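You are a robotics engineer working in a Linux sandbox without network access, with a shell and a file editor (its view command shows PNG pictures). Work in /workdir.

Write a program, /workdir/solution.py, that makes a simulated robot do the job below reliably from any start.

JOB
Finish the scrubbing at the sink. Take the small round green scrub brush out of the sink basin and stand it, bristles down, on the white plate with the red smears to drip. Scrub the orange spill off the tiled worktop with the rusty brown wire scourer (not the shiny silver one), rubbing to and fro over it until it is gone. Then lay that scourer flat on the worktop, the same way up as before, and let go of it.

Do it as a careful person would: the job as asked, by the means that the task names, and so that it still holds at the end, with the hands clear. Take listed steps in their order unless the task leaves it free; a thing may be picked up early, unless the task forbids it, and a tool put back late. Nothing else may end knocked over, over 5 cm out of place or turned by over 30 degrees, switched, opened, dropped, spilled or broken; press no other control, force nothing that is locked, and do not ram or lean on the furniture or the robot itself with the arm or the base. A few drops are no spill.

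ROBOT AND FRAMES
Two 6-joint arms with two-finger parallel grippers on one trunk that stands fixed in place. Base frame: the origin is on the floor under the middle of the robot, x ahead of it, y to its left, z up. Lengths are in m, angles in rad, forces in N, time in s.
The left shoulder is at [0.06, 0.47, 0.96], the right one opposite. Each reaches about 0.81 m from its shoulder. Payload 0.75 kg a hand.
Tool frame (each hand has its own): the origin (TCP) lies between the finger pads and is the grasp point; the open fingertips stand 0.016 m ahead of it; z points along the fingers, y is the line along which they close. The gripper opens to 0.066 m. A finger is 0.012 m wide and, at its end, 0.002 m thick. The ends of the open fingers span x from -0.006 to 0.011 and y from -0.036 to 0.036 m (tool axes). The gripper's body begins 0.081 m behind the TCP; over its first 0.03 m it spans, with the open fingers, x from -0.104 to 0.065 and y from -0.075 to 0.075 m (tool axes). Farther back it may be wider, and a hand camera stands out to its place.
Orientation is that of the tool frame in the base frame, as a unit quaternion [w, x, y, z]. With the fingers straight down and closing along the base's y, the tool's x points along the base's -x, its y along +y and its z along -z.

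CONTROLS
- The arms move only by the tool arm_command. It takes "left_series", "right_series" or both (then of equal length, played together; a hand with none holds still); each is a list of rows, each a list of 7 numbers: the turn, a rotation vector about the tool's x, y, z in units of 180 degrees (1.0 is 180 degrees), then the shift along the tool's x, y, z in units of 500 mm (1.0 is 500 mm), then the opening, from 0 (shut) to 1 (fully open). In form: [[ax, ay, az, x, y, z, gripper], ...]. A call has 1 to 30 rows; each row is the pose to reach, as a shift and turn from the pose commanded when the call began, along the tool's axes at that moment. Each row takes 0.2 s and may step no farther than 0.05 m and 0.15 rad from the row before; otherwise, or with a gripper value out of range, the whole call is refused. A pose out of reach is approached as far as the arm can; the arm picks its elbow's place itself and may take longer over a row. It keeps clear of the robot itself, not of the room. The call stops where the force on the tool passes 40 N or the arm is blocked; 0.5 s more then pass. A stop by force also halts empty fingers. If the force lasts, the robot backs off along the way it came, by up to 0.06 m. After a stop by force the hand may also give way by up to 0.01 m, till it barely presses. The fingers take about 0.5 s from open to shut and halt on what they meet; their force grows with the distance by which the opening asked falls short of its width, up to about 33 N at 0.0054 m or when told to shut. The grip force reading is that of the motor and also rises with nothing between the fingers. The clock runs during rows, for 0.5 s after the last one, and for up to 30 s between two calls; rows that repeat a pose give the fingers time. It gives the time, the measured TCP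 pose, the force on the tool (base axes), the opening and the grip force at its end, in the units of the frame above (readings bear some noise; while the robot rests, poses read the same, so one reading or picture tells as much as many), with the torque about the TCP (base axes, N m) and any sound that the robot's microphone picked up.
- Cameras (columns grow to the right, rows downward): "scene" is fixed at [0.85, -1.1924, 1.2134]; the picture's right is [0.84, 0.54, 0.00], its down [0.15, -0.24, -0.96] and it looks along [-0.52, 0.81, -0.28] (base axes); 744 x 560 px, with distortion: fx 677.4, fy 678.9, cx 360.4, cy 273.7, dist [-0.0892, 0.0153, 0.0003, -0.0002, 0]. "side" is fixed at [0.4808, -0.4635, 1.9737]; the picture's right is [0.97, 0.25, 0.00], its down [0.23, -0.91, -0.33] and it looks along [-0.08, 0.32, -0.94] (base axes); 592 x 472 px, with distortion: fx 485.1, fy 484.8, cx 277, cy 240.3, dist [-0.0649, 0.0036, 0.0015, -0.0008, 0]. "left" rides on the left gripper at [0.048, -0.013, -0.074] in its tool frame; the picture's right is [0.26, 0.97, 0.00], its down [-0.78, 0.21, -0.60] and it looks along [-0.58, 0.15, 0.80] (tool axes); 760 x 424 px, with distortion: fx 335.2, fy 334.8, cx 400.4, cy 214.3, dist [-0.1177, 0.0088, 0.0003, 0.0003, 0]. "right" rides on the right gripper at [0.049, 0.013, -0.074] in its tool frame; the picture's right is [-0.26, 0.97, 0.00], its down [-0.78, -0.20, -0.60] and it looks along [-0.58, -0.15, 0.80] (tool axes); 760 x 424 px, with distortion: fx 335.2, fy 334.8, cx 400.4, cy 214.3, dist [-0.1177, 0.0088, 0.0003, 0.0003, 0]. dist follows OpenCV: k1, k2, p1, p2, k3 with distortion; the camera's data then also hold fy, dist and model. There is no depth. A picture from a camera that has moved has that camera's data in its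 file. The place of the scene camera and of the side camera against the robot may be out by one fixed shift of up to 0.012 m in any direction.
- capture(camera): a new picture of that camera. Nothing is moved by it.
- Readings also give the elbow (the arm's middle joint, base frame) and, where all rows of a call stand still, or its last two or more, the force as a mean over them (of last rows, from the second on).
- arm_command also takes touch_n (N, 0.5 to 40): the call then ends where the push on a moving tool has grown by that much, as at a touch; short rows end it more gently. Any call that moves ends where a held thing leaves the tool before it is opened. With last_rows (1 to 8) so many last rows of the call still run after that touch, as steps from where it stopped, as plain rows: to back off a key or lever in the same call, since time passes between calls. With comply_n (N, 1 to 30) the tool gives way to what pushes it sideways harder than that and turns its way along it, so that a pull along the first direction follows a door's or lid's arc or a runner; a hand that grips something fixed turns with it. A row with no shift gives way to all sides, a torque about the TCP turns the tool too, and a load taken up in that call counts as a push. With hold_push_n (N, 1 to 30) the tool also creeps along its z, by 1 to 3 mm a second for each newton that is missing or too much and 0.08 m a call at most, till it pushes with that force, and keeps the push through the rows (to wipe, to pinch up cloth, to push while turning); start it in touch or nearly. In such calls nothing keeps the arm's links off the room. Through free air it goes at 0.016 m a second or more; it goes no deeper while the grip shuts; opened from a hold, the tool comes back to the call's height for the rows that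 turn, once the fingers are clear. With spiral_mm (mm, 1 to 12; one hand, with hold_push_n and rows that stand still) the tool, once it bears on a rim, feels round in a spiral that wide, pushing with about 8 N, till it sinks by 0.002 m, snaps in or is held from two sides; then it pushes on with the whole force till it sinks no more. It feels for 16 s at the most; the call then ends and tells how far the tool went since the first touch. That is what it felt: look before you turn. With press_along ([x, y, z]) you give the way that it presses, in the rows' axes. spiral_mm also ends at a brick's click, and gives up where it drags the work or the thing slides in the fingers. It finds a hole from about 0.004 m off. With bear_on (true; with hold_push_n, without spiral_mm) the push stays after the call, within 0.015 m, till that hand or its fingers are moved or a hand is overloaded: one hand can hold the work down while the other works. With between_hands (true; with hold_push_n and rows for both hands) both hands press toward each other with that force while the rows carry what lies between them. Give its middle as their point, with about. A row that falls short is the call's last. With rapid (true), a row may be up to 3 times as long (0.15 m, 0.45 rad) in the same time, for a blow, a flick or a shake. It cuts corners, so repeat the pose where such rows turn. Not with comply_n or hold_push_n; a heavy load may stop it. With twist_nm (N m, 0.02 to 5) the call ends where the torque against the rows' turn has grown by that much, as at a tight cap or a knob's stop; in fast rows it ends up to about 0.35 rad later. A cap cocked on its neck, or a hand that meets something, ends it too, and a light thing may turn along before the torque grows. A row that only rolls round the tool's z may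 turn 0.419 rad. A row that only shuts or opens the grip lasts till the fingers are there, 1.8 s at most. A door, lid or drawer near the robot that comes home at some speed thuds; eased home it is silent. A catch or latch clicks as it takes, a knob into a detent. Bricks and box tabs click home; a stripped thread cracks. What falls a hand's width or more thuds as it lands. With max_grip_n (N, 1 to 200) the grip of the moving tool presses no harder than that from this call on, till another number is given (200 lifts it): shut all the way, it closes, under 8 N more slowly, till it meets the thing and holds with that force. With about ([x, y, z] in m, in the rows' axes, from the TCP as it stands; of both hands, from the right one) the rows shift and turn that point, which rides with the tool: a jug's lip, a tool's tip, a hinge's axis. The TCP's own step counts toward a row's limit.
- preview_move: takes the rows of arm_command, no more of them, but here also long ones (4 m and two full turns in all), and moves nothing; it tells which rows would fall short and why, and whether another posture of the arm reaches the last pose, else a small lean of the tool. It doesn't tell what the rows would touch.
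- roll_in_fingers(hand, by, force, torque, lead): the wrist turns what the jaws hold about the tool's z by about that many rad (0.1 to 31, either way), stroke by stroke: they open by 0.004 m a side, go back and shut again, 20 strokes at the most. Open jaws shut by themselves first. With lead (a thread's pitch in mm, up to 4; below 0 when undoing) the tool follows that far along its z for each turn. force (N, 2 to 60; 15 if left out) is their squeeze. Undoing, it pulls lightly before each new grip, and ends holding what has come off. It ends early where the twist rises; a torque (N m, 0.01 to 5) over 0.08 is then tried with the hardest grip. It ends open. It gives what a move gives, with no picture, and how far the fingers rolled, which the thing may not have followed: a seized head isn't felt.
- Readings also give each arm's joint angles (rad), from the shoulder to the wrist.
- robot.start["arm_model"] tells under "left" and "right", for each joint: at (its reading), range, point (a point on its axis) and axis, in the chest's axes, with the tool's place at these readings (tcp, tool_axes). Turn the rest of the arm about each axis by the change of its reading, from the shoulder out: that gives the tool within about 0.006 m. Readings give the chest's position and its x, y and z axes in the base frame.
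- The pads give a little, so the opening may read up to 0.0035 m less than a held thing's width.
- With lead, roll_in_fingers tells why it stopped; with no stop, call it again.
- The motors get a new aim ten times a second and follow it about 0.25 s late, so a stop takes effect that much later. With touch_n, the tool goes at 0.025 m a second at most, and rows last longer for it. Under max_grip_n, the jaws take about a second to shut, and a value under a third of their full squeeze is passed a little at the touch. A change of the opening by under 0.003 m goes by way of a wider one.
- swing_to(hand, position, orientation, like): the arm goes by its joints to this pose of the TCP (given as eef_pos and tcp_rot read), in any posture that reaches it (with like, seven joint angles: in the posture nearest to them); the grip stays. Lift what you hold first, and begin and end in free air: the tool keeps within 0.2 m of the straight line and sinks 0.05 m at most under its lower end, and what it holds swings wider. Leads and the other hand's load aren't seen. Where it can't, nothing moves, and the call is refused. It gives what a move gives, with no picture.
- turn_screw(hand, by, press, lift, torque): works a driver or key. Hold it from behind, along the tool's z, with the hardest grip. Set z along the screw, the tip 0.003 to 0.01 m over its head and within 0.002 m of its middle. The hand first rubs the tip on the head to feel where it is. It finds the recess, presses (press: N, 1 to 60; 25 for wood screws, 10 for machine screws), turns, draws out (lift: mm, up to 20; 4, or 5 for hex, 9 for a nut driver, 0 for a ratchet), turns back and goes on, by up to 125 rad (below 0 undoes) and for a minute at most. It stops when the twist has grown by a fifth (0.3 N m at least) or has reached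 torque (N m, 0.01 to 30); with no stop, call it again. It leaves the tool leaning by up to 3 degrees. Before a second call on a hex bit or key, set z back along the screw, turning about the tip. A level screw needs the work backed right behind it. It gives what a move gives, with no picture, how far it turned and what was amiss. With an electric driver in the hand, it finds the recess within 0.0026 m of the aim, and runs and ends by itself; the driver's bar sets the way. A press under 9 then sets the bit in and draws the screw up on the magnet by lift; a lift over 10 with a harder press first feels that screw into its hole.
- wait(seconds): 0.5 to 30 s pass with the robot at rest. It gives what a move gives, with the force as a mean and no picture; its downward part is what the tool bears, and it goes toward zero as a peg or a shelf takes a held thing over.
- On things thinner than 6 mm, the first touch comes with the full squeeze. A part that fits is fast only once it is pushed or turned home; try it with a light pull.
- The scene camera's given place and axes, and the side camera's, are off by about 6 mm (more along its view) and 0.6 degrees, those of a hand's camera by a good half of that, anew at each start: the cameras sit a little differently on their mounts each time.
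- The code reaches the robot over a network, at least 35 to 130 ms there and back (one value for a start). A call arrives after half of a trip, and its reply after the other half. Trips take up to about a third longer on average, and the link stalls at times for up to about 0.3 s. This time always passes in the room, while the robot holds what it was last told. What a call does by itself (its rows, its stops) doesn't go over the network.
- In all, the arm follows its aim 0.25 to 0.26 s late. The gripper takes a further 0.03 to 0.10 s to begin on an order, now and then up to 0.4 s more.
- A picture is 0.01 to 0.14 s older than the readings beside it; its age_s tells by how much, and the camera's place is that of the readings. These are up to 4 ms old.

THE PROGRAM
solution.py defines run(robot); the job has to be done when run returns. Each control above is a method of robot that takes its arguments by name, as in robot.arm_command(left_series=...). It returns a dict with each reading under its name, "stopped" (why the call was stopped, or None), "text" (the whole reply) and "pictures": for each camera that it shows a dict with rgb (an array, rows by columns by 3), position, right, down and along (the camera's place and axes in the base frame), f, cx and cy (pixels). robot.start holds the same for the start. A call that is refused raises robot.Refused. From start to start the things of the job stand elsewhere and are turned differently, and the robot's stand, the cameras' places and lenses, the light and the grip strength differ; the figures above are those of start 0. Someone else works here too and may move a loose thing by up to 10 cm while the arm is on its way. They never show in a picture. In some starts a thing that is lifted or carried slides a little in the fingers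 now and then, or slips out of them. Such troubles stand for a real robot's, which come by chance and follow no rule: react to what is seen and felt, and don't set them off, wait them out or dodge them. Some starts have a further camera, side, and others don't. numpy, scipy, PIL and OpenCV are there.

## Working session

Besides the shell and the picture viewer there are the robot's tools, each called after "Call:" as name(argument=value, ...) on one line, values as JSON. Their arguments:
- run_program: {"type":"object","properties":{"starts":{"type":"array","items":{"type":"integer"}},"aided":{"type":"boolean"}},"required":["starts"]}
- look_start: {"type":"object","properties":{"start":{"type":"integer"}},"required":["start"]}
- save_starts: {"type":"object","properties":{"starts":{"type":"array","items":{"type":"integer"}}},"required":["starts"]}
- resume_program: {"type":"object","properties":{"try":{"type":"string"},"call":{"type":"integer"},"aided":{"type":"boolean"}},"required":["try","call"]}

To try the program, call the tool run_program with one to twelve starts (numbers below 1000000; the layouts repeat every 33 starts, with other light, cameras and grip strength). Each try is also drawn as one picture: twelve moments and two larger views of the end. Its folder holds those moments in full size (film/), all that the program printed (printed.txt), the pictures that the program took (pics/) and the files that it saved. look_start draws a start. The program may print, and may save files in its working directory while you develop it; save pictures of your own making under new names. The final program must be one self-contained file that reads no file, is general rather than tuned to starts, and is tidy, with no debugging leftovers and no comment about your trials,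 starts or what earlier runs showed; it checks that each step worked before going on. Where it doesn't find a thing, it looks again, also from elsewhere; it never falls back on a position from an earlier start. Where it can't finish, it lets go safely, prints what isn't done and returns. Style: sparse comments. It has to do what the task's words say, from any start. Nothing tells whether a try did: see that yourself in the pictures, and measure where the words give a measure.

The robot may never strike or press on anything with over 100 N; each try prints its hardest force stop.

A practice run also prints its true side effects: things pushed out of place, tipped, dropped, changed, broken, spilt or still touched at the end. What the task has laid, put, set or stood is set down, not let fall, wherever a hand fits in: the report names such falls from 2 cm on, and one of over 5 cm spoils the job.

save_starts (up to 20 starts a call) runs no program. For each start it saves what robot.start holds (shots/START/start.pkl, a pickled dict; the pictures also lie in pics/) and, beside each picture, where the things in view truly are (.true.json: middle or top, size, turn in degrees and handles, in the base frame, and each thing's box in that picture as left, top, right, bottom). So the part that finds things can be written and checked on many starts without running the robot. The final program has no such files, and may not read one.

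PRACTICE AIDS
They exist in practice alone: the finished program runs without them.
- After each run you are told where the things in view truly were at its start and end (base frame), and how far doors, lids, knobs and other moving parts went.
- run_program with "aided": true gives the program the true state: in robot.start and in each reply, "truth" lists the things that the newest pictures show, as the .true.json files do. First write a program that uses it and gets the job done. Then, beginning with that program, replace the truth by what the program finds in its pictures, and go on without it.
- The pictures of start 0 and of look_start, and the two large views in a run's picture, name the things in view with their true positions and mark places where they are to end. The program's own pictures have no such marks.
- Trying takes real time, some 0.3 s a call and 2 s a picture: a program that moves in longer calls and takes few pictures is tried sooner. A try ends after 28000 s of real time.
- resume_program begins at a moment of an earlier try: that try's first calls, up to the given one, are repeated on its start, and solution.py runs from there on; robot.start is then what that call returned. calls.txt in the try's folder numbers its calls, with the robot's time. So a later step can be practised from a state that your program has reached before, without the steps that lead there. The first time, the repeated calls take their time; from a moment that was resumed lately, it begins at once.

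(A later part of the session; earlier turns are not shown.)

View /workdir/dev/m1.jpg

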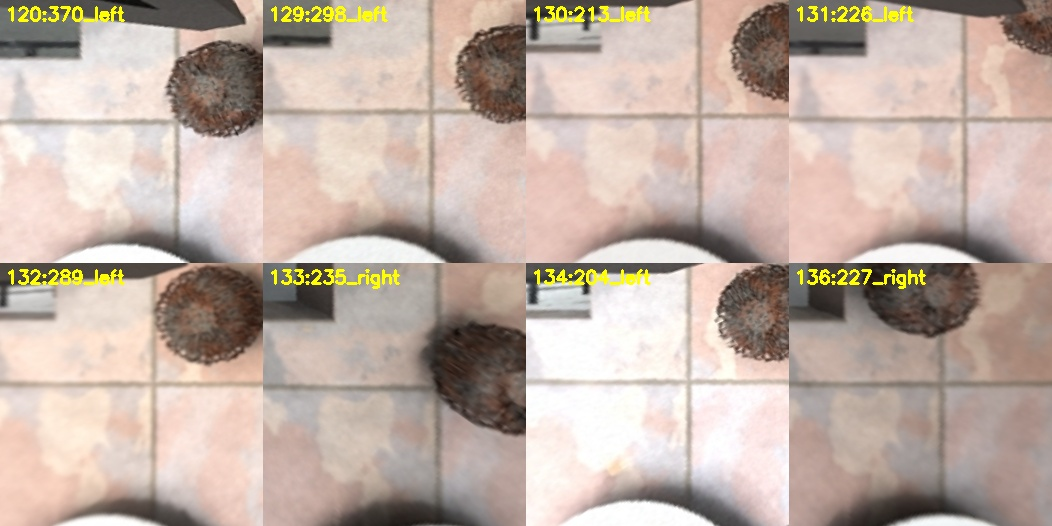

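```bash
cd /workdir; wc -l src/*.py; cat src/20_arm.py
```

```text
  110 src/00_head.py
   82 src/10_view.py
   52 src/15_blobs.py
  313 src/20_arm.py
   60 src/30_brush.py
   73 src/31_white.py
   70 src/32_scourer.py
   54 src/33_spill.py
  145 src/40_plan.py
  111 src/50_kitchen.py
  158 src/60_brushjob.py
  292 src/70_scrubjob.py
   17 src/90_run.py
 1537 total
def find_tip_corners(view, position, axes):
    """Pixels of the open fingertips' corners, or None where they don't stand out."""
    bright = cv2.GaussianBlur(view.rgb.max(-1).astype(np.float32), (0, 0), 0.7)
    corners, half, zoom = [], 36, 3
    for corner in TIP_CORNERS:
        u, v = view.project(position + axes @ (corner - [0.005, 0, 0])).astype(int) - half
        patch = cv2.resize(bright[v:v + 2 * half, u:u + 2 * half], None, fx=zoom, fy=zoom,
                           interpolation=cv2.INTER_CUBIC)
        dark, light = np.percentile(patch, [3, 70])
        fingers = blobs(patch < dark + 0.4 * (light - dark), 100)
        if light < 1.6 * dark + 15 or not fingers:
            return None
        pixels = (cv2.convexHull(outline_of(fingers[0]))[:, 0] + 0.5) / zoom - 0.5 + [u, v]
        rays = view.rays(pixels) @ axes
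        eye = (view.position - position) @ axes
        points = eye + rays * (FINGERTIP - eye[2]) / rays[:, 2:]
        pixel = pixels[np.argmax(points[:, 0] - 0.6 * np.sign(corner[1]) * points[:, 1])]
        if np.abs(pixel - [u + half, v + half]).max() > half - 2:
            return None
        corners.append(pixel)
    return np.array(corners)


def camera_shift(view, position, axes):
    """How far a hand's camera sits from its given place (tool axes), told by the fingertips."""
    corners = find_tip_corners(view, position, axes)
    if corners is None:
        return None
    fit = least_squares(lambda shift: np.r_[
        (view.project(position + (TIP_CORNERS - shift) @ axes.T) - corners).ravel(), shift / 0.004],
        np.zeros(3), x_scale=0.001)
    return fit.x if fit.cost < 12 else None


def finger_mask(view, position, axes, width):
    """The part of a hand camera's picture that the fingers cover."""
    mask = np.zeros(view.hidden.shape, np.uint8)
    tip = np.array([[0.009, 0.0008, 0.016], [0.009, 0.003, 0.016], [-0.001, 0.003, 0.016], [-0.001, 0.0008, 0.016]])
    root = np.array([[0.019, 0.003, -0.05], [0.027, 0.036, -0.05], [-0.02, 0.036, -0.05], [-0.02, 0.003, -0.05]])
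    finger = np.concatenate([tip + (root - tip) * along for along in np.linspace(0, 1.4, 29)])
    for sign in (-1, 1):
        points = (finger + [0, width / 2, 0]) * [1, sign, 1]
        pixels = view.project(position + points @ axes.T)
        cv2.fillConvexPoly(mask, cv2.convexHull(pixels[pixels[:, 0] > -1e3].astype(np.int32)), 1)
    return mask > 0


class Arm:
    """One arm, moved by poses in the base frame."""

    def __init__(self, robot, side):
        self.robot, self.side = robot, side
        self.reading = robot.start
        self.outward = 1 if side == 'left' else -1
        self.shoulder = np.array(robot.start['arm_model'][side]['point'][1]) + robot.start['chest position']
        self.aim, self.commanded_axes, self.lift = self.position, self.read_axes, 0.0
        self.opening, self.wedged = OPEN, False
        self.camera_shifts, self.skews = [], []
        self.calibrate(View(robot.start['pictures'][side]))

    @property
    def position(self):
        return np.array(self.reading[self.side + '_eef_pos'])

    @property
    def read_axes(self):
        return Rotation.from_quat(np.roll(self.reading[self.side + '_tcp_rot'], -1)).as_matrix()

    @property
    def axes(self):
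        return turn(self.skew(self.position)) @ self.read_axes

    @property
    def aim_axes(self):
        return turn(self.skew(self.aim)) @ self.commanded_axes

    @property
    def width(self):
        return self.reading[self.side + '_grip_width']

    @property
    def squeeze(self):
        return self.reading[self.side + '_finger_force']

    def bearing(self, point):
        return np.arctan2(point[1] - self.shoulder[1], point[0] - self.shoulder[0])

    def swivel(self, position, axes):
        """The hand's yaw, counted from the arm's own plane."""
        return np.angle((axes[..., 1, 1] - 1j * axes[..., 0, 1]) / np.exp(1j * self.bearing(position)))

    def skew(self, position):
        """The hand's true turn against its readings, which stays the same in the arm's own plane."""
        roll, pitch, yaw = np.median(self.skews, axis=0) if self.skews else np.zeros(3)
        across = unit(np.cross(UP, position - self.shoulder))
        return roll * np.cross(across, UP) + pitch * across + yaw * UP

    def posture(self, position, axes):
        """Elbow, wrist and whether the pose is well within reach; also for arrays of poses."""
        fingers = unit(axes[..., 2] - np.cross(self.skew(position), axes[..., 2]))
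        wrist = position - HAND * fingers
        span = wrist - self.shoulder
        length = np.linalg.norm(span, axis=-1, keepdims=True)
        across = unit(np.cross(UP, span))
        along = (length ** 2 + UPPER_ARM ** 2 - FOREARM ** 2) / (2 * length)
        rise = np.sqrt(np.maximum(UPPER_ARM ** 2 - along ** 2, 0))
        elbow = self.shoulder + (along * span + rise * np.cross(span, across)) / length
        forearm = unit(wrist - elbow)
        bend = np.arccos(np.clip((forearm * fingers).sum(-1), -1, 1))
        hinge = unit(np.cross(forearm, fingers))
        reached = ((length[..., 0] < WRIST_REACH) & (apart(wrist, self.shoulder) > 0.14)
                   & (elbow[..., 2] > self.shoulder[2] + LOWEST_ELBOW) & (bend > 0.2) & (bend < 2.1)
                   & ((hinge * across).sum(-1) > -0.1) & ((hinge * axes[..., 1]).sum(-1) > -0.8))
        return elbow, wrist, reached

    def reaches(self, position, axes):
        return self.posture(position, axes)[2]

    def upright(self, position, yaw):
        """Tool axes with the fingers as nearly straight down as the reach allows."""
        hinge = np.cross(np.r_[heading(self.bearing(position)), 0], UP)
        axes = turn(hinge * np.arange(0, 0.6, 0.015)[:, None]) @ attitude(yaw)
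        reached = self.reaches(position, axes)
        return axes[np.argmax(reached) if reached.any() else -1]

    def clearance(self, position, axes, distance):
        """Least gap between the hand or forearm and the room, whose distance function is given."""
        elbow, wrist, _ = self.posture(position, axes)
        hand = position[..., None, :] + np.einsum('...ij,kj->...ki', axes, HAND_SPHERES[:, :3])
        along = np.linspace(0.05, 1, 14)
        forearm = wrist[..., None, :] + (elbow - wrist)[..., None, :] * along[:, None]
        return np.minimum((distance(hand) - HAND_SPHERES[:, 3]).min(-1),
                          (distance(forearm) - np.where(along < 0.4, 0.025, 0.017)).min(-1))

    def look(self):
        return self.calibrate(View(self.robot.capture(camera=self.side)['pictures'][self.side]))

    def calibrate(self, view):
        position, axes = self.position, self.read_axes
        wide_open = self.width > FULL_OPENING - 0.0008
        shift = camera_shift(view, position, axes) if wide_open and len(self.camera_shifts) < 7 else None
        if shift is not None:
            self.camera_shifts.append(shift)
        if self.camera_shifts:
            view.position += axes @ np.median(self.camera_shifts, axis=0)
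        view.hidden |= finger_mask(view, position, axes, self.width)
        view.pivot, view.slack = position, 0.018 if len(self.skews) > 2 else 0.04
        skew = self.skew(position)
        view.correct(skew)
        rotation = view.square_up() if wide_open and position[2] > CARRY_Z else None
        if rotation is not None:
            self.skews.append((skew + rotation) @ turn(UP * self.bearing(position)))
        view.slack = 0.018
        return view

    def cover(self, view, position, axes):
        """The part of another camera's picture that this arm and what it holds may hide."""
        elbow, wrist, _ = self.posture(position, axes)
        centres = np.r_[position + HAND_SPHERES[:, :3] @ axes.T, np.linspace(wrist, elbow, 12),
                        [position - 0.035 * axes[:, 2], position + 0.01 * axes[:, 0]]]
        return view.behind(centres, np.r_[HAND_SPHERES[:, 3] + 0.012, np.full(12, 0.03), 0.045, 0.05])

    def lifted(self, position, axes, lift):
        swing = turn(lift * unit(np.cross(position - self.shoulder, UP)))
        return self.shoulder + swing @ (position - self.shoulder), swing @ axes

    def lifts(self, poses):
        """By what angle to lead the shoulder, which drags while it rises."""
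        positions, frames = map(np.array, zip((self.aim, self.aim_axes), *poses))
        elbows = self.posture(positions, frames)[0] - self.shoulder
        slopes = np.arctan2(elbows[:, 2], (elbows * level(self.bearing(positions.T))).sum(1))
        lifts = [self.lift]
        for rise in np.diff(slopes):
            lifts.append(np.clip(lifts[-1] + 2 * rise, 0, SHOULDER_DRAG))
        return lifts[1:]

    def play(self, poses, then=None, **options):
        """One row for each pose, then maybe a new opening. Returns why it ended early, or None."""
        for first in range(0, len(poses), 30):
            lifts = self.lifts(poses[first:first + 30])
            part = [(position, turn(-self.skew(position)) @ axes) for position, axes in poses[first:first + 30]]
            origin, frame = self.lifted(self.aim, self.commanded_axes, self.lift)
            orders = [self.lifted(*pose, lift) for pose, lift in zip(part, lifts)]
            rows = [np.r_[turn_of(frame.T @ axes) / np.pi, (position - origin) @ frame / 0.5, self.opening].tolist()
                    for position, axes in orders]
            if then is not None and first + 30 >= len(poses):
                self.opening = rows[-1][-1] = then
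            try:
                self.reading = self.robot.arm_command(**{self.side + '_series': rows}, **options)
            except self.robot.Refused as refusal:
                raise Failed(f'a move of the {self.side} arm was refused: {refusal}') from refusal
            why = self.reading['stopped'] or ('out of reach' if 'out of reach' in self.reading['text'] else None)
            if why is None:
                (self.aim, self.commanded_axes), self.lift = part[-1], lifts[-1]
                continue
            if "row's line" in why:
                way = unit(orders[-1][0] - origin)
                self.aim, self.commanded_axes = origin + way * (way @ (self.position - origin)), orders[-1][1]
            else:
                if not self.reading['stopped']:
                    self.stay()
                self.aim, self.commanded_axes = self.position, self.read_axes
            self.lift = 0.0
            return why
        return None

    def stay(self):
        """Make the measured pose the commanded one, which isn't known after a row has fallen short."""
        position, orientation, angles = (
            self.reading[f'{self.side}_{name}'] for name in ('eef_pos', 'tcp_rot', 'joint angles'))
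        with contextlib.suppress(self.robot.Refused):
            self.reading = self.robot.swing_to(hand=self.side, position=position, orientation=orientation, like=angles)

    def poses(self, waypoints, step):
        """Straight lines from the aim through (position, axes) waypoints, kept within the arm's length."""
        poses, start, start_axes = [], self.aim, self.aim_axes
        for position, axes in waypoints:
            rotation = turn_of(axes @ start_axes.T)
            count = int(np.ceil(max(np.linalg.norm(position - start) / step, np.linalg.norm(rotation) / 0.11) - 1e-6))
            for share in np.linspace(0, 1, count + 1)[1:]:
                between, between_axes = start + (position - start) * share, turn(rotation * share) @ start_axes
                span = self.posture(between, between_axes)[1] - self.shoulder
                poses.append((between - unit(span) * max(np.linalg.norm(span) - 0.6, 0), between_axes))
            start, start_axes = position, axes
        return poses or [(start, start_axes)]

    def through(self, waypoints, step=0.03, rest=0, **options):
        poses = self.poses(waypoints, step)
        return self.play(poses + poses[-1:] * rest, **options)

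    def move(self, position, axes=None, **options):
        return self.through([(position, self.aim_axes if axes is None else axes)], **options)

    def shift(self, offset, **options):
        return self.move(self.aim + offset, **options)

    def jaws(self, opening):
        return self.move(self.aim, then=opening)

    def settle(self, position, axes, tolerance=0.0015, **options):
        """Bring the measured pose, which the soft joints leave off the aim, to the one asked."""
        for _ in range(3):
            error = position - self.position
            if np.linalg.norm(error) < tolerance:
                break
            why = self.move(self.aim + error, axes @ self.axes.T @ self.aim_axes, step=0.015, **options)
            if why:
                return why
        return None

    def travel(self, position, axes, room, height):
        """Up to the height, across and down; drawn in or straightened where the room or the reach needs it."""
        def above(point, frame):
            frames = frame, attitude(self.bearing(point) + self.swivel(point, frame), 0.1)
            return [(at_height(point[:2] - inward * heading(self.bearing(point)), max(point[2], height)), frame)
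                    for frame in frames for inward in (0, 0.04, 0.08, 0.12)]

        def route(first, last):
            yaws = [self.bearing(point) + self.swivel(point, frame) for point, frame in (first, last)]
            unwind = [((first[0] + last[0]) / 2, attitude(np.mean(yaws)))] if np.ptp(yaws) > 2.4 else []
            return [first, *unwind, last, (position, axes)]

        def cost(first, last):
            places, frames = map(np.array, zip(*self.poses(route(first, last), 0.02)))
            gap = np.minimum(self.clearance(places, frames, room), room(places) - 0.02)
            turning = np.linalg.norm(first[1] - self.aim_axes) + np.linalg.norm(last[1] - axes)
            return ((0.2 + (np.maximum(0.035 - gap, 0) / 0.01) ** 2 + 1.0 * ~self.reaches(places, frames)).sum()
                    + 2 * (turning > 0.01))

        for step in (0.03 if self.opening == OPEN else 0.018, 0.012):
            firsts, lasts = above(self.aim, self.aim_axes), above(position, axes)
            last = min(lasts, key=lambda last: cost(firsts[0], last))
            first = min(firsts, key=lambda first: cost(first, last))
            last = min(lasts, key=lambda last: cost(first, last))
            why = self.through(route(first, last), step)
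            if why is None or np.linalg.norm(self.position - position) < 0.02:
                return
            if 'left the tool' in why:
                raise Failed(f'the {self.side} hand lost what it held')
        raise Failed(f'the {self.side} arm stopped on its way: {why}')

    def viewpoint(self, point, distance, room, lowest, slant):
        """A pose from which the camera sees the point between the fingers, slant off their line."""
        swivel, tilt, scale = (values.ravel() for values in np.meshgrid(
            np.arange(-1.5, 1.51, 0.15), np.arange(-0.6, 0.81, 0.1), np.arange(0.7, 2.01, 0.1)))
        axes = attitude(self.bearing(point) + swivel, tilt)
        eye = EYE * [1, self.outward, 1]
        sight = axes @ np.r_[-np.sin(slant) * unit(eye[:2]), np.cos(slant)]
        position = point - sight * distance * scale[:, None] - axes @ eye
        gap = self.clearance(position, axes, room)
        over_rim = point - sight * max(RIM_Z - point[2], 0) / -np.minimum(sight[:, 2:], -0.1)
        if point[2] < WORKTOP_Z - 0.05:
            gap = np.minimum(gap, room(over_rim) + 0.01)
        cost = (swivel ** 2 + ((tilt + 0.1) / 0.6) ** 2 + (np.log(scale) / 0.3) ** 2
                + (np.maximum(0.05 - gap, 0) / 0.01) ** 2)
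        cost[~self.reaches(position, axes) | (position[:, 2] < lowest)] = np.inf
        best = np.argmin(cost)
        if cost[best] > 20:
            raise Failed(f'the {self.side} hand has no view of the place')
        return position[best], axes[best]

    def touch_down(self, expected):
        """Lower the hand till it no longer follows; True if that is near the expected height of the TCP."""
        missed = 0.0
        while (height := self.position[2]) > expected - 0.02:
            step = np.clip(0.5 * (height - expected), 0.004, 0.02)
            why = self.shift(-step * UP, step=0.005)
            sunk = height - self.position[2]
            missed = 0.0 if sunk > 0.6 * step else missed + step - sunk
            near = self.position[2] < expected + 0.012
            if why or missed > (0.006 if near else 0.025):
                return near
        return False
```

```bash
cd /workdir; cat src/70_scrubjob.py
```

```text
class ScrubJob:
    """The scourer is wider than the open jaws, so they slide on and off it sideways while the other hand stops it."""

    def __init__(self, kitchen):
        self.kitchen = kitchen
        self.arm, self.helper = kitchen.worker, kitchen.helper
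        self.lag, self.seat = 0.004, 0.0
        self.meeting = self.mismatch = None
        self.plate_goal = kitchen.spill.first_plate
        # The height at which each TCP reads when its fingertips touch the worktop.
        self.levels = {self.arm: WORKTOP_Z + FINGERTIP, self.helper: WORKTOP_Z + FINGERTIP}

    def seek(self, expected):
        kitchen = self.kitchen
        around = [[-0.01, 0.35], [0.1, 0.35], [-0.04, 0.15], [-0.01, 0.5], [-0.06, 0.3], [0.06, 0.2], [0.25, 0.4]]
        for place in [*expected, *(kitchen.sink.corner + around)]:
            view = kitchen.look_at(kitchen.nearer(place), at_height(place, SCOURER_Z), 0.32)
            scourer = find_scourer(view, place, 0.22, least=0.7)
            if scourer is not None and apart(scourer, kitchen.plate) > PLATE_RADIUS:
                return scourer
        raise Failed('the rusty scourer was not found')

    def watch(self, arm, guess, reach):
        view = arm.look()
        view.position -= UP * (self.levels[arm] - FINGERTIP - WORKTOP_Z)
        scourer = find_scourer(view, guess, reach)
        if scourer is None:
            raise Failed('the scourer is no longer where it was')
        return scourer

    def land(self, arm, spot, axes):
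        arm.settle(at_height(spot, WORKTOP_Z + 0.06), axes, 0.005)
        arm.shift(at_height(spot, self.levels[arm] + 0.01) - arm.position, step=0.015)
        if self.kitchen.sink.margin(spot) > 0.02:
            if not arm.touch_down(WORKTOP_Z + FINGERTIP):
                raise Failed('the fingers did not get down to the worktop')
            self.levels[arm] = arm.position[2]

    def course(self, start, end, plate_gap):
        """Places along the worktop that keep off the plate and the edge."""
        line = np.linspace(start[:2], end[:2], int(apart(start, end) / 0.027) + 2)
        return self.kitchen.sink.inland(skirt(line, self.kitchen.plate, PLATE_RADIUS + plate_gap))

    def skim(self, arm, places, yaws, height, **options):
        """Along the worktop, with the fingertips that far above it."""
        spots = [at_height(place, self.levels[arm] - self.lag + height) for place in places]
        yaws = np.broadcast_to(yaws, len(spots))
        return arm.through([(spot, arm.upright(spot, yaw)) for spot, yaw in zip(spots, yaws)], **options)

    def back_off(self, arm, way):
        arm.through([(arm.aim + way + rise * UP, arm.aim_axes) for rise in (0.003, 0.07)], 0.015)

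    def push_plate(self, goal):
        kitchen = self.kitchen
        arm, yaw, back = plan_push([self.arm], kitchen.plate, goal, PLATE_RADIUS, [], blind=True)
        behind = (PLATE_RADIUS + 0.002) * back - attitude(yaw) @ TIP
        spot = at_height(kitchen.plate + behind[:2], WORKTOP_Z + 0.07) + 0.025 * back
        arm.travel(spot, arm.upright(spot, yaw), kitchen.room, ROAM_Z)
        self.land(arm, spot, arm.upright(spot, yaw))
        self.skim(arm, np.array([kitchen.plate, goal]) + behind[:2], yaw, 0.004, step=0.006)
        self.back_off(arm, 0.025 * back)

    def review(self, scourer):
        """Look at the spill with the worker out of the way."""
        kitchen = self.kitchen
        kitchen.park(self.arm)
        view = kitchen.overlook()
        if scourer is not None:
            view.hidden |= view.behind([scourer], [SCOURER_RADIUS + 0.015])
        kitchen.spill.review(view, kitchen.plate)

    def bare_spill(self, scourer):
        """Where the spill runs under the plate, ease that off it, no farther than needed from its first place."""
        kitchen, spill = self.kitchen, self.kitchen.spill
        places = spill.first_plate + np.arange(0, 0.14, 0.002)[:, None] * unit(spill.first_plate - spill.middle)
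        for _ in range(10):
            if spill.gap(kitchen.plate) > PLATE_GAP / 2:
                return
            self.plate_goal = next((place for place in places if spill.gap(place) > PLATE_GAP), places[-1])
            self.push_plate(self.plate_goal)
            self.review(scourer)
        raise Failed('the plate could not be moved off the spill')

    def peek(self, arm, guess, yaw, reach):
        above = at_height(guess + 0.01 * level(yaw), WORKTOP_Z + 0.08)
        arm.travel(above, arm.upright(above, yaw), self.kitchen.room, CARRY_Z)
        return self.watch(arm, guess, reach)

    def herd(self, arm, scourer, place, yaw, back):
        """Push the scourer to the place with narrowed fingers, so that opening them frees it."""
        self.kitchen.make_way(arm)
        seen = self.peek(arm, scourer, yaw, 0.04)
        if apart(seen, scourer) > 0.03:
            raise Failed('the scourer has been moved')
        spot = seen + 0.045 * back
        self.land(arm, spot, arm.upright(spot, yaw))
        self.skim(arm, [spot], yaw, GRIP_LEVEL)
        arm.jaws(HERDING)
        goal = place if apart(scourer, place) > 0.025 else seen - 0.005 * back
        self.skim(arm, self.course(seen, goal, 0.055) + HERDING_LEAD * back[:2], yaw, GRIP_LEVEL, step=0.015)
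        arm.jaws(OPEN)

    def fetch(self, scourer):
        """Bring it, before the worker's open fingers, to where both hands reach it. Returns the worker's yaw."""
        kitchen, arm = self.kitchen, self.arm
        for _ in range(4):
            place, yaw = plan_meeting(arm, self.helper, kitchen.sink, kitchen.plate, scourer)
            in_line = unit(scourer - place) @ level(yaw) > 0.85
            within_reach = arm.reaches(scourer + 0.04 * level(yaw) + 0.04 * UP, attitude(yaw))
            if apart(scourer, place) < 0.025 or (in_line and within_reach):
                self.herd(arm, scourer, place, yaw, level(yaw))
                return yaw
            pusher, yaw, back = plan_push((arm, self.helper), scourer, place, HERDING_LEAD, [kitchen.plate])
            self.herd(pusher, scourer, place, yaw, back)
            self.back_off(pusher, 0.01 * back)
            scourer = self.peek(pusher, place, yaw, 0.06)
        raise Failed('the scourer would not be pushed within reach')

    def ahead(self, yaw):
        """How far the scourer's middle lies before the worker's pads."""
        pads = self.arm.position + self.arm.axes @ PAD
        offset = (pads - self.watch(self.arm, pads, 0.06)) @ turn(UP * yaw)
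        if abs(offset[1]) > 0.015:
            raise Failed('the scourer has got away sideways')
        return offset[0]

    def lower_tips(self, place, height):
        """Bring the helper's fingertips down on the place from above."""
        helper, axes = self.helper, self.helper.aim_axes
        position = at_height(place, WORKTOP_Z + height) - axes @ TIP
        helper.move(position + 0.025 * UP, then=PINNING)
        helper.settle(position + 0.02 * UP, axes, 0.005)
        for _ in range(3):
            if helper.position[2] > position[2] + 0.002:
                helper.shift((position - helper.position) * UP, step=0.01)

    def set_stop(self, yaw):
        """Hold the helper's fingertips just beyond the scourer, aimed by its own camera."""
        helper, axes, back = self.helper, attitude(yaw, STOP_TILT), level(yaw)
        guess = at_height(self.arm.position + self.arm.axes @ PAD - self.ahead(yaw) * back, SCOURER_Z)
        helper.travel(guess - (STOP_GAP + 0.03) * back + 0.035 * UP - axes @ TIP, axes, self.kitchen.room, ROAM_Z)
        scourer = sight_scourer(helper.look(), guess)
        if scourer is None:
            raise Failed('the helping hand does not see the scourer')
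        self.meeting, self.mismatch = (self.arm.position, yaw), scourer - guess
        self.lower_tips(scourer - STOP_GAP * back, 0.016)

    def hover(self):
        """Bring the worker's fingertips to the height at which they grip."""
        for _ in range(6):
            rise = self.levels[self.arm] + GRIP_LEVEL - self.arm.position[2]
            if abs(rise) < 0.0017:
                return
            self.arm.shift(0.8 * rise * UP)

    def advance(self, yaw):
        """Drive the open fingers along the stopped scourer to its middle. Returns how far ahead this is then."""
        arm, start = self.arm, self.arm.aim
        for _ in range(14):
            ahead = self.ahead(yaw)
            if ahead < 0.001 or apart(arm.aim, start) > 0.1:
                break
            if ahead > 0.017:
                self.hover()
            arm.shift(-np.clip(0.8 * ahead + 0.002, 0.004, 0.018) * level(yaw), step=0.005)
        if not -0.019 < ahead < 0.008:
            raise Failed('the scourer did not come between the fingers')
        return ahead

    def grip(self, scourer):
        """The jaws stop at a set width: shut farther, they would squeeze it out."""
        arm, helper = self.arm, self.helper
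        yaw = self.fetch(scourer)
        arm.move(arm.aim, attitude(yaw, -ASIDE_TILT / 2))
        self.hover()
        self.set_stop(yaw)
        try:
            ahead = self.advance(yaw)
            self.meeting = arm.position, yaw
            self.mismatch = helper.position + helper.axes @ TIP + (DENTED_RADIUS + ahead) * level(yaw) - arm.position
            arm.jaws(HOLDING)
        finally:
            helper.shift(-0.025 * level(yaw), step=0.01)
            helper.shift(0.04 * UP - 0.03 * level(yaw), step=0.015, then=OPEN)
        arm.move(arm.aim, attitude(yaw))
        self.check_hold()
        self.seat = self.ahead(yaw)

    def check_hold(self):
        if self.arm.squeeze < LEAST_SQUEEZE:
            raise Failed('the scourer is not in the fingers')

    def is_between_fingers(self):
        arm = self.arm
        return find_scourer(arm.look(), arm.position, 0.025, arm.position[2]) is not None

    def take_to(self, place, yaw):
        arm = self.arm
        first_yaw = arm.bearing(arm.aim) + arm.swivel(arm.aim, arm.aim_axes)
        course = self.course(arm.aim, place, 0.025)
        self.skim(arm, course[1:], np.linspace(first_yaw, yaw, len(course))[1:], 0.004)

    def rub(self, gap):
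        kitchen, arm, spill = self.kitchen, self.arm, self.kitchen.spill
        plates = [kitchen.plate, self.plate_goal]
        for lane in plan_lanes(arm, spill, kitchen.sink, plates, gap, 0.01 + self.seat):
            yaw = arm.bearing(lane[0])
            if apart(arm.aim, arm.shoulder) > apart(lane[0], arm.shoulder) - 0.005:
                self.take_to(lane[0] - 0.01 * heading(yaw), yaw)
            strokes = np.concatenate([lane[1:], lane[::-1]] * 2)
            for height in (0.0015, 0.003):
                self.take_to(lane[0], yaw)
                self.check_hold()
                cut_short = self.skim(arm, strokes, arm.bearing(strokes.T), height)
                self.check_hold()
                if not cut_short:
                    self.lag += np.clip(arm.position[2] - self.levels[arm] - 0.003, -0.001, 0.004)
                    break

    def inspect(self, view):
        """How much of the spill the helper still sees, with the worker now on this side of it and now on that."""
        kitchen, spill = self.kitchen, self.kitchen.spill
        unseen = spill.dirty
        for _ in range(2):
            if unseen.any():
                aside = plan_aside(self.arm, view, spill.points[unseen], kitchen.sink, kitchen.plate)
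                self.take_to(aside, self.arm.bearing(aside))
                self.check_hold()
                unseen = unseen & ~spill.review(kitchen.look_out()[0], kitchen.plate)
        return (spill.dirty & ~unseen).sum()

    def scrub(self):
        """Rub what is left, each time nearer the plate, unless this grip does little."""
        spill, (view, _) = self.kitchen.spill, self.kitchen.look_out()
        for gap in (0.034, 0.029, 0.024, 0.024):
            if (before := spill.dirty.sum()) == 0:
                return
            self.rub(gap)
            if not 0 < self.inspect(view) < max(0.7 * before, 0.1 * spill.ever_dirty.sum()):
                return

    def lay(self):
        """Where it was gripped, the helper holds it down while the opened fingers draw off it."""
        arm, helper = self.arm, self.helper
        place, yaw = self.meeting
        self.take_to(place, yaw)
        arm.wedged = True
        arm.jaws(OPEN)
        aside, axes, low = attitude(yaw, -ASIDE_TILT), attitude(yaw, STOP_TILT), arm.aim
        for height in (0.026, 0.022, 0.018):
            arm.move(low, aside)
            top = at_height(arm.position + self.mismatch + (0.006 - self.seat) * level(yaw), WORKTOP_Z + 0.07)
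            helper.travel(top - 0.05 * level(yaw) - axes @ TIP, axes, self.kitchen.room, ROAM_Z)
            helper.jaws(PINNING)
            self.lower_tips(top, height)
            arm.shift(-0.08 * aside[:, 2], step=0.012)
            arm.shift(-0.03 * aside[:, 2])
            helper.shift(0.05 * UP - 0.02 * level(yaw), step=0.012)
            helper.shift(0.03 * UP - 0.06 * level(yaw), then=OPEN)
            arm.wedged = self.is_between_fingers()
            if not arm.wedged:
                return
        arm.move(low)
        raise Failed('the scourer sticks in the fingers')

    def let_go(self):
        """Returns where the fingers left the worktop."""
        arm = self.arm
        if arm.squeeze > LEAST_SQUEEZE or self.is_between_fingers():
            self.lay()
            return self.meeting[0]
        arm.jaws(OPEN)
        arm.shift(0.06 * UP, step=0.015)
        return arm.position

    def do(self):
        self.review(None)
        self.bare_spill(None)
        scourer = self.seek([])
        for _ in range(5):
            self.meeting, self.seat = None, 0.0
            try:
                self.grip(scourer)
                self.scrub()
            except Failed as trouble:
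                print(f'Trying again: {trouble}.')
            scourer = self.seek([scourer if self.meeting is None else self.let_go()])
            self.review(scourer)
            if self.kitchen.spill.gone:
                return
            self.bare_spill(scourer)
        raise Failed('some of the spill is left')
```

```bash
cd /workdir; cat src/00_head.py src/50_kitchen.py src/60_brushjob.py src/90_run.py
```

```text
"""Stand the scrub brush on the plate, scrub the spill away and lay the scourer down."""
import contextlib
import itertools

import cv2
import numpy as np
from scipy.optimize import least_squares
from scipy.spatial import KDTree
from scipy.spatial.transform import Rotation

UP = np.array([0.0, 0.0, 1.0])
FINGERS_DOWN = np.diag([-1.0, 1.0, -1.0])

# The robot.
UPPER_ARM, FOREARM, HAND = 0.306, 0.3, 0.2
WRIST_REACH, LOWEST_ELBOW = 0.59, 0.045
SHOULDER_DRAG = 0.026
FULL_OPENING = 0.066
OPEN, HERDING, HOLDING, PINNING, DRAGGING, SHUT = 1.0, 0.75, 0.52, 0.33, 0.15, 0.0
FINGERTIP = 0.016
PAD = np.array([0.003, 0.0, 0.0])
TIP = np.array([0.004, 0.0, FINGERTIP])
EYE = np.array([0.0485, -0.013, -0.074])
TIP_CORNERS = np.array([[0.009, -0.0338, FINGERTIP], [0.009, 0.0338, FINGERTIP]])
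HAND_SPHERES = np.array(
    [[x, y, -0.096, 0.016] for x in (-0.02, 0.02) for y in (-0.06, 0.0, 0.06)]
    + [[0.0, -0.045, -0.06, 0.022], [0.0, 0.045, -0.06, 0.022], [0.05, 0.0, -0.08, 0.018],
       [-0.082, 0.0, -0.112, 0.03], [0.0, 0.0, -0.14, 0.03], [0.0, 0.0, -0.2, 0.028]])

CARRY_Z = 0.985
ROAM_Z = 1.02
STOP_TILT, ASIDE_TILT = 0.95, 0.45
STOP_GAP = 0.055
HERDING_LEAD = 0.036
GRIP_LEVEL = 0.0055
PLATE_GAP = 0.024
LEAST_SQUEEZE = 5.0
EDGE_MARGIN = 0.028

# The furniture's sizes; those of the sink count from its near left corner.
WORKTOP_Z = 0.903
RIM_Z = 0.915
BASIN_Z = 0.696
BASIN_MIDDLE = np.array([0.24, -0.33])
BASIN_HALF = np.array([0.193, 0.28])
SPOUT = np.array([0.268, -0.335, 1.155])
LEDGE = np.array([0.034, -0.038])
FRONT_EDGE = -0.14
FRONT_STEP = np.array([-0.05, 0.095])

# The things' sizes; outlines are (height, radius).
BRUSH_HALF = np.array([0.0325, 0.029])
BRUSH_HEIGHT, BRUSH_GRIP_HEIGHT = 0.054, 0.028
BRUSH_CAP = [(0.031, 0.985), (0.034, 0.98), (0.038, 0.95), (0.042, 0.895), (0.049, 0.765), (0.0525, 0.62), (0.054, 0.2)]
BRUSH_BAND = [(0.02, 1.0), (0.0308, 1.0)]
PLATE_RADIUS = 0.0993
PLATE_HEIGHT = 0.02
WELL_Z = WORKTOP_Z + 0.005
SCOURER_RADIUS, DENTED_RADIUS = 0.037, 0.031
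SCOURER_Z = WORKTOP_Z + 0.0175
SPECK = 0.006 ** 2


class Failed(Exception):
    """A step could not be done."""


def turn(vector):
    return Rotation.from_rotvec(vector).as_matrix()


def turn_of(matrix):
    return Rotation.from_matrix(matrix).as_rotvec()


def attitude(yaw, tilt=0.0, lean=0.0):
    """Tool axes: fingers down, tilted forward about the closing line, which itself slopes by lean."""
    angles = np.stack(np.broadcast_arrays(yaw, lean, np.negative(tilt)), -1)
    return Rotation.from_euler('ZXY', angles.reshape(-1, 3)).as_matrix().reshape(angles.shape + (3,)) @ FINGERS_DOWN


def at_height(point, z):
    return np.array([point[0], point[1], z])


def unit(vector):
    return vector / np.maximum(np.linalg.norm(vector, axis=-1, keepdims=True), 1e-9)


def heading(angle):
    return np.stack([np.cos(angle), np.sin(angle)], -1)


def level(angle):
    return np.stack([np.cos(angle), np.sin(angle), np.zeros_like(angle)], -1)


def apart(a, b):
    return np.linalg.norm(np.asarray(a)[..., :2] - np.asarray(b)[..., :2], axis=-1)


def box_distance(points, middle, half, radius):
    """Signed distance from a rounded rectangle, negative inside."""
    beyond = np.abs(points[..., :2] - middle) - half + radius
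    return np.linalg.norm(np.maximum(beyond, 0), axis=-1) + np.minimum(beyond.max(-1), 0) - radius


def lathe(outline, count=48):
    ring = heading(np.linspace(0, 2 * np.pi, count, endpoint=False))
    return np.concatenate([np.c_[ring * radius, np.full(count, z)] for z, radius in outline])
class Kitchen:
    """The two arms, and where they have found the sink, the plate and the spill."""

    def __init__(self, robot):
        self.robot = robot
        self.left, self.right = Arm(robot, 'left'), Arm(robot, 'right')
        self.worker = self.helper = None
        self.sink = self.plate = self.spill = self.lookout = None
        # What to add to places seen from the helper's lookout to get them as the worker sees them.
        self.mismatch = np.zeros(3)

    def room(self, points):
        if self.sink is None:
            return np.minimum(points[..., 2] - RIM_Z, np.maximum(0.58 - points[..., 0], 1.12 - points[..., 2]))
        return self.sink.distance(points)

    def fixed_views(self):
        for camera in ('side', 'scene'):
            if camera in self.robot.start['pictures']:
                yield View(self.robot.capture(camera=camera)['pictures'][camera])

    def other(self, arm):
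        return self.right if arm is self.left else self.left

    def nearer(self, place):
        return min((self.left, self.right), key=lambda arm: apart(arm.shoulder, place))

    def park(self, arm):
        if arm.wedged:
            raise Failed('the open fingers would carry the scourer off')
        place = at_height(arm.shoulder + [0.25, 0, 0], 1.08)
        if np.linalg.norm(arm.position - place) > 0.03:
            arm.travel(place, attitude(0), self.room, ROAM_Z)

    def make_way(self, arm):
        other = self.other(arm)
        if other.outward * (other.shoulder[1] - other.position[1]) > 0.05:
            self.park(other)

    def look_at(self, arm, point, distance, lowest=ROAM_Z):
        pose = arm.viewpoint(point, distance, self.room, lowest, 0.47)
        self.make_way(arm)
        arm.travel(*pose, self.room, lowest)
        return arm.look()

    def seek_white(self, arm, edge, guesses, distance, name):
        for guess in guesses:
            for _ in range(3):
                view = self.look_at(arm, at_height(guess, RIM_Z), distance)
                place, share = edge.locate(view, guess)
                if share > 0.45 and apart(place, guess) < 0.05:
                    return place, view
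                if share < 0.2:
                    break
                guess = place
        raise Failed(f'the {name} was not found')

    def find_plate(self):
        guesses = self.plate + np.array([[0, 0], [-0.08, 0.05], [0, -0.08]])
        self.plate, view = self.seek_white(self.worker, plate_edge(self.sink), guesses, 0.24, 'plate')
        return view

    def look_out(self, rise=0.0):
        """The helper's picture from its lookout, and whether it told where the plate is now."""
        position, axes = self.lookout
        self.helper.travel(position - rise * axes[:, 2], axes, self.room, ROAM_Z)
        view = self.helper.look()
        view.position, view.pivot = view.position + self.mismatch, view.pivot + self.mismatch
        view.hidden |= self.worker.cover(view, self.worker.position, self.worker.axes)
        plate, share = plate_edge(self.sink).locate(view, self.plate)
        if found := share > 0.25:
            self.plate = plate
        return view, found

    def overlook(self):
        for rise in (0.0, 0.04):
            view, found = self.look_out(rise)
            if found:
                return view
        raise Failed('the plate is not in sight')

    def survey(self):
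        self.park(self.left)
        ahead = np.array([[0.42, -0.1], [0.42, -0.3], [0.42, 0.1]])
        hints = (sink_edge().locate(view, ahead[0])[0] for view in self.fixed_views())
        corner, view = self.seek_white(self.right, sink_edge(), itertools.chain(hints, ahead), 0.3, 'sink')
        self.sink = Sink(corner)
        self.plate, _ = plate_edge(self.sink).locate(view, corner + [0.15, 0.2])
        self.worker = self.nearer(self.plate - [0, 0.02])
        self.helper = self.other(self.worker)
        self.find_spill(Spill(view, self.plate).middle)

    def find_spill(self, guess):
        def room(points):
            return np.minimum(self.room(points), np.minimum(apart(points, guess), apart(points, plate)) - 0.12)

        for distance, beside in zip((0.38, 0.42, 0.46, 0.46), ([-0.15, 0], [0, 0.15], [0.15, 0], [0, 0])):
            self.find_plate()
            self.park(self.worker)
            plate = self.plate
            between = at_height(0.65 * guess + 0.35 * plate, WORKTOP_Z)
            self.lookout = self.helper.viewpoint(between, distance, room, 1.09, 0.7)
            self.overlook()
            if apart(plate, self.plate) < 0.05:
                self.mismatch[:2] += plate - self.plate
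                self.spill = Spill(self.overlook(), self.plate)
                if self.spill.found and self.spill.whole:
                    return
                guess = self.spill.middle if self.spill.found else plate + beside
        raise Failed('the spill was not found')

class BrushJob:
    """From the basin to the plate, by way of the sink's corner where one grip can't do it."""

    def __init__(self, kitchen):
        self.kitchen = kitchen

    def floor_under(self, point):
        return BASIN_Z if self.kitchen.sink.inside(point) > 0 else WELL_Z

    def glimpses(self, view):
        """Where the green things in a picture would lie in the basin or near the plate."""
        kitchen = self.kitchen
        for blob in green_blobs(view):
            deep, high = (view.on_plane(np.argwhere(blob).mean(0)[::-1], z + 0.04)[0] for z in (BASIN_Z, WORKTOP_Z))
            if kitchen.sink.inside(deep) > -0.03:
                yield deep
            elif kitchen.sink.inside(high) < 0 and apart(high, kitchen.plate) < 0.45:
                yield high

    def hints(self):
        kitchen = self.kitchen
        for view in kitchen.fixed_views():
            yield from self.glimpses(view)
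        for quarter in ([-1, 1], [1, 1], [-1, -1], [1, -1]):
            yield at_height(kitchen.sink.corner + BASIN_MIDDLE + 0.5 * BASIN_HALF * quarter, BASIN_Z + 0.04)
        for offset in ([0, 0], [-0.17, -0.1], [-0.17, 0.15]):
            yield at_height(kitchen.plate + offset, WORKTOP_Z + 0.04)

    def seek(self, expected):
        kitchen, hints, tried = self.kitchen, self.hints(), []
        while (point := expected.pop() if expected else next(hints, None)) is not None:
            tried.append(point)
            try:
                view = (kitchen.look_at(kitchen.right, point, 0.36, CARRY_Z) if point[2] < WORKTOP_Z
                        else kitchen.look_at(kitchen.worker, point, 0.24))
            except Failed:
                continue
            brush = find_brush(view, (BASIN_Z, WELL_Z))
            fresh = [place for place in self.glimpses(view) if np.linalg.norm(place - tried, axis=1).min() > 0.06]
            if brush is not None and (brush.share > 0.9 or not fresh):
                return brush
            expected += fresh
        raise Failed('the brush was not found')

    def choose(self, brush):
        """The arm to take it with, if one can, and where to."""
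        kitchen, sink = self.kitchen, self.kitchen.sink
        options = [(0, kitchen.worker, at_height(kitchen.plate, WELL_Z))]
        if brush.upright:
            options += [(3 if brush.floor == BASIN_Z else 50, kitchen.right, sink.ledge)]
        elif brush.floor == BASIN_Z:
            options += [(-3, kitchen.right, at_height(sink.corner + BASIN_MIDDLE + offset, BASIN_Z))
                        for offset in ([0.03, 0.1], [0.03, -0.1], [0.08, 0])]
        else:
            options += [(50, arm, at_height(brush.middle, WORKTOP_Z)) for arm in (kitchen.worker, kitchen.helper)]
        costs = [penalty + plan_brush_grip(arm, sink, brush, goal)[0] for penalty, arm, goal in options]
        return options[np.argmin(costs)][1:] if min(costs) < np.inf else (None, None)

    def draw_near(self, brush):
        """Drag a brush that stands too far off for a grip, with the fingertips on its top."""
        kitchen, arm = self.kitchen, self.kitchen.right
        inward = -level(arm.bearing(brush.middle))
        frames = attitude(arm.bearing(brush.middle), np.arange(1.2, 0.6, -0.01))
        offsets = (BRUSH_HEIGHT - BRUSH_GRIP_HEIGHT) * UP - frames @ TIP_CORNERS.mean(0)
        places = brush.middle + offsets + 0.008 * inward
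        usable = arm.reaches(places, frames) & (arm.clearance(places, frames, kitchen.sink.distance) > 0)
        if not (brush.upright and usable.any()):
            raise Failed('the brush is out of reach')
        offset, axes = offsets[usable][0], frames[usable][0]
        kitchen.make_way(arm)
        arm.travel(brush.middle + offset + 0.025 * (UP + inward), axes, kitchen.room, CARRY_Z)
        seen = find_brush(arm.look(), [brush.floor])
        if seen is not None and apart(seen.middle, brush.middle) < 0.02:
            arm.jaws(DRAGGING)
            arm.settle(seen.middle + offset + 0.015 * UP, axes, 0.004)
            arm.touch_down(seen.middle[2] + offset[2])
            arm.shift(0.05 * inward + 0.008 * UP, step=0.006)
            arm.shift(0.04 * UP, then=OPEN)

    def pick(self, arm, brush, goal):
        """Returns the tool axes in which to set it down."""
        kitchen = self.kitchen
        kitchen.make_way(arm)
        for _ in range(3):
            _, axes, end = plan_brush_grip(arm, kitchen.sink, brush, goal)
            if axes is None:
                raise Failed('the brush is out of reach')
            planned = brush
            arm.travel(brush.middle - axes @ (PAD + [-0.015, 0, 0.085]), axes, kitchen.room, CARRY_Z)
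            for back in (0.055, 0.036, 0.0):
                brush = find_brush(arm.look(), [planned.floor])
                if brush is None:
                    raise Failed('the brush is no longer where it was')
                leeway = 0.03 if arm.reaches(brush.middle, axes) else 0.008
                if apart(brush.middle, planned.middle) > leeway or brush.axis @ planned.axis < 0.96:
                    break
                arm.settle(brush.middle - axes @ (PAD + [0, 0, back]), axes)
            else:
                arm.jaws(SHUT)
                self.check_hold(arm)
                return end
        raise Failed('the brush keeps moving')

    def check_hold(self, arm):
        if arm.width < 0.045:
            raise Failed('the brush is not in the fingers')

    def carry(self, arm, goal, axes):
        grip = goal + UP * BRUSH_GRIP_HEIGHT - axes @ PAD
        height = CARRY_Z if max(goal[2], arm.position[2]) > BASIN_Z + 0.1 else BASIN_Z + 0.08
        arm.travel(at_height(grip, height), axes, self.kitchen.room, height)
        self.check_hold(arm)
        arm.settle(grip + 0.028 * UP, axes, 0.004)
        self.check_hold(arm)

    def centre_over_plate(self, arm, axes):
        kitchen = self.kitchen
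        for _ in range(3):
            kitchen.overlook()
            if apart(arm.position + arm.axes @ PAD, kitchen.plate) < 0.015:
                return
            self.carry(arm, at_height(kitchen.plate, WELL_Z), axes)

    def put(self, arm):
        """Stand it, if it is held, on what is under it, and draw the open fingers back."""
        if arm.opening == SHUT and arm.width > 0.03:
            arm.touch_down(self.floor_under(arm.position) + BRUSH_GRIP_HEIGHT)
        arm.jaws(OPEN)
        arm.shift(-arm.aim_axes[:, 2] * 0.07, step=0.012)

    def is_done(self, brush):
        kitchen = self.kitchen
        if not brush.upright or apart(brush.middle, kitchen.plate) > 0.05:
            return False
        brush = find_brush(kitchen.find_plate(), [WELL_Z])
        return brush is not None and brush.upright and apart(brush.middle, kitchen.plate) < 0.035

    def do(self, expected):
        for _ in range(11):
            brush = self.seek(expected)
            if self.is_done(brush):
                return
            arm, goal = self.choose(brush)
            if arm is None:
                self.draw_near(brush)
                expected = [brush.middle]
                continue
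            try:
                axes = self.pick(arm, brush, goal)
                self.carry(arm, goal, axes)
                if goal[2] == WELL_Z:
                    self.centre_over_plate(arm, axes)
            except Failed as trouble:
                print(f'Trying again: {trouble}.')
            last = arm.position if arm.opening == SHUT else brush.middle
            self.put(arm)
            expected = [at_height(last, self.floor_under(last) + BRUSH_GRIP_HEIGHT)]
        raise Failed('the brush would not stand on the plate')
def run(robot):
    kitchen = Kitchen(robot)
    undone = 'standing the brush on the plate, scrubbing the spill away'
    try:
        kitchen.survey()
        BrushJob(kitchen).do([])
        undone = 'scrubbing the spill away and laying the scourer flat'
        ScrubJob(kitchen).do()
        undone = 'leaving the brush standing on the plate'
        BrushJob(kitchen).do([at_height(kitchen.plate, WELL_Z + BRUSH_GRIP_HEIGHT)])
    except Failed as trouble:
        print(f'Not done: {undone} ({trouble}).')
    for arm in sorted((kitchen.left, kitchen.right), key=lambda arm: -arm.position[2]):
        try:
            kitchen.park(arm)
        except Failed as trouble:
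            print(f'Not done: drawing the {arm.side} hand back ({trouble}).')
```

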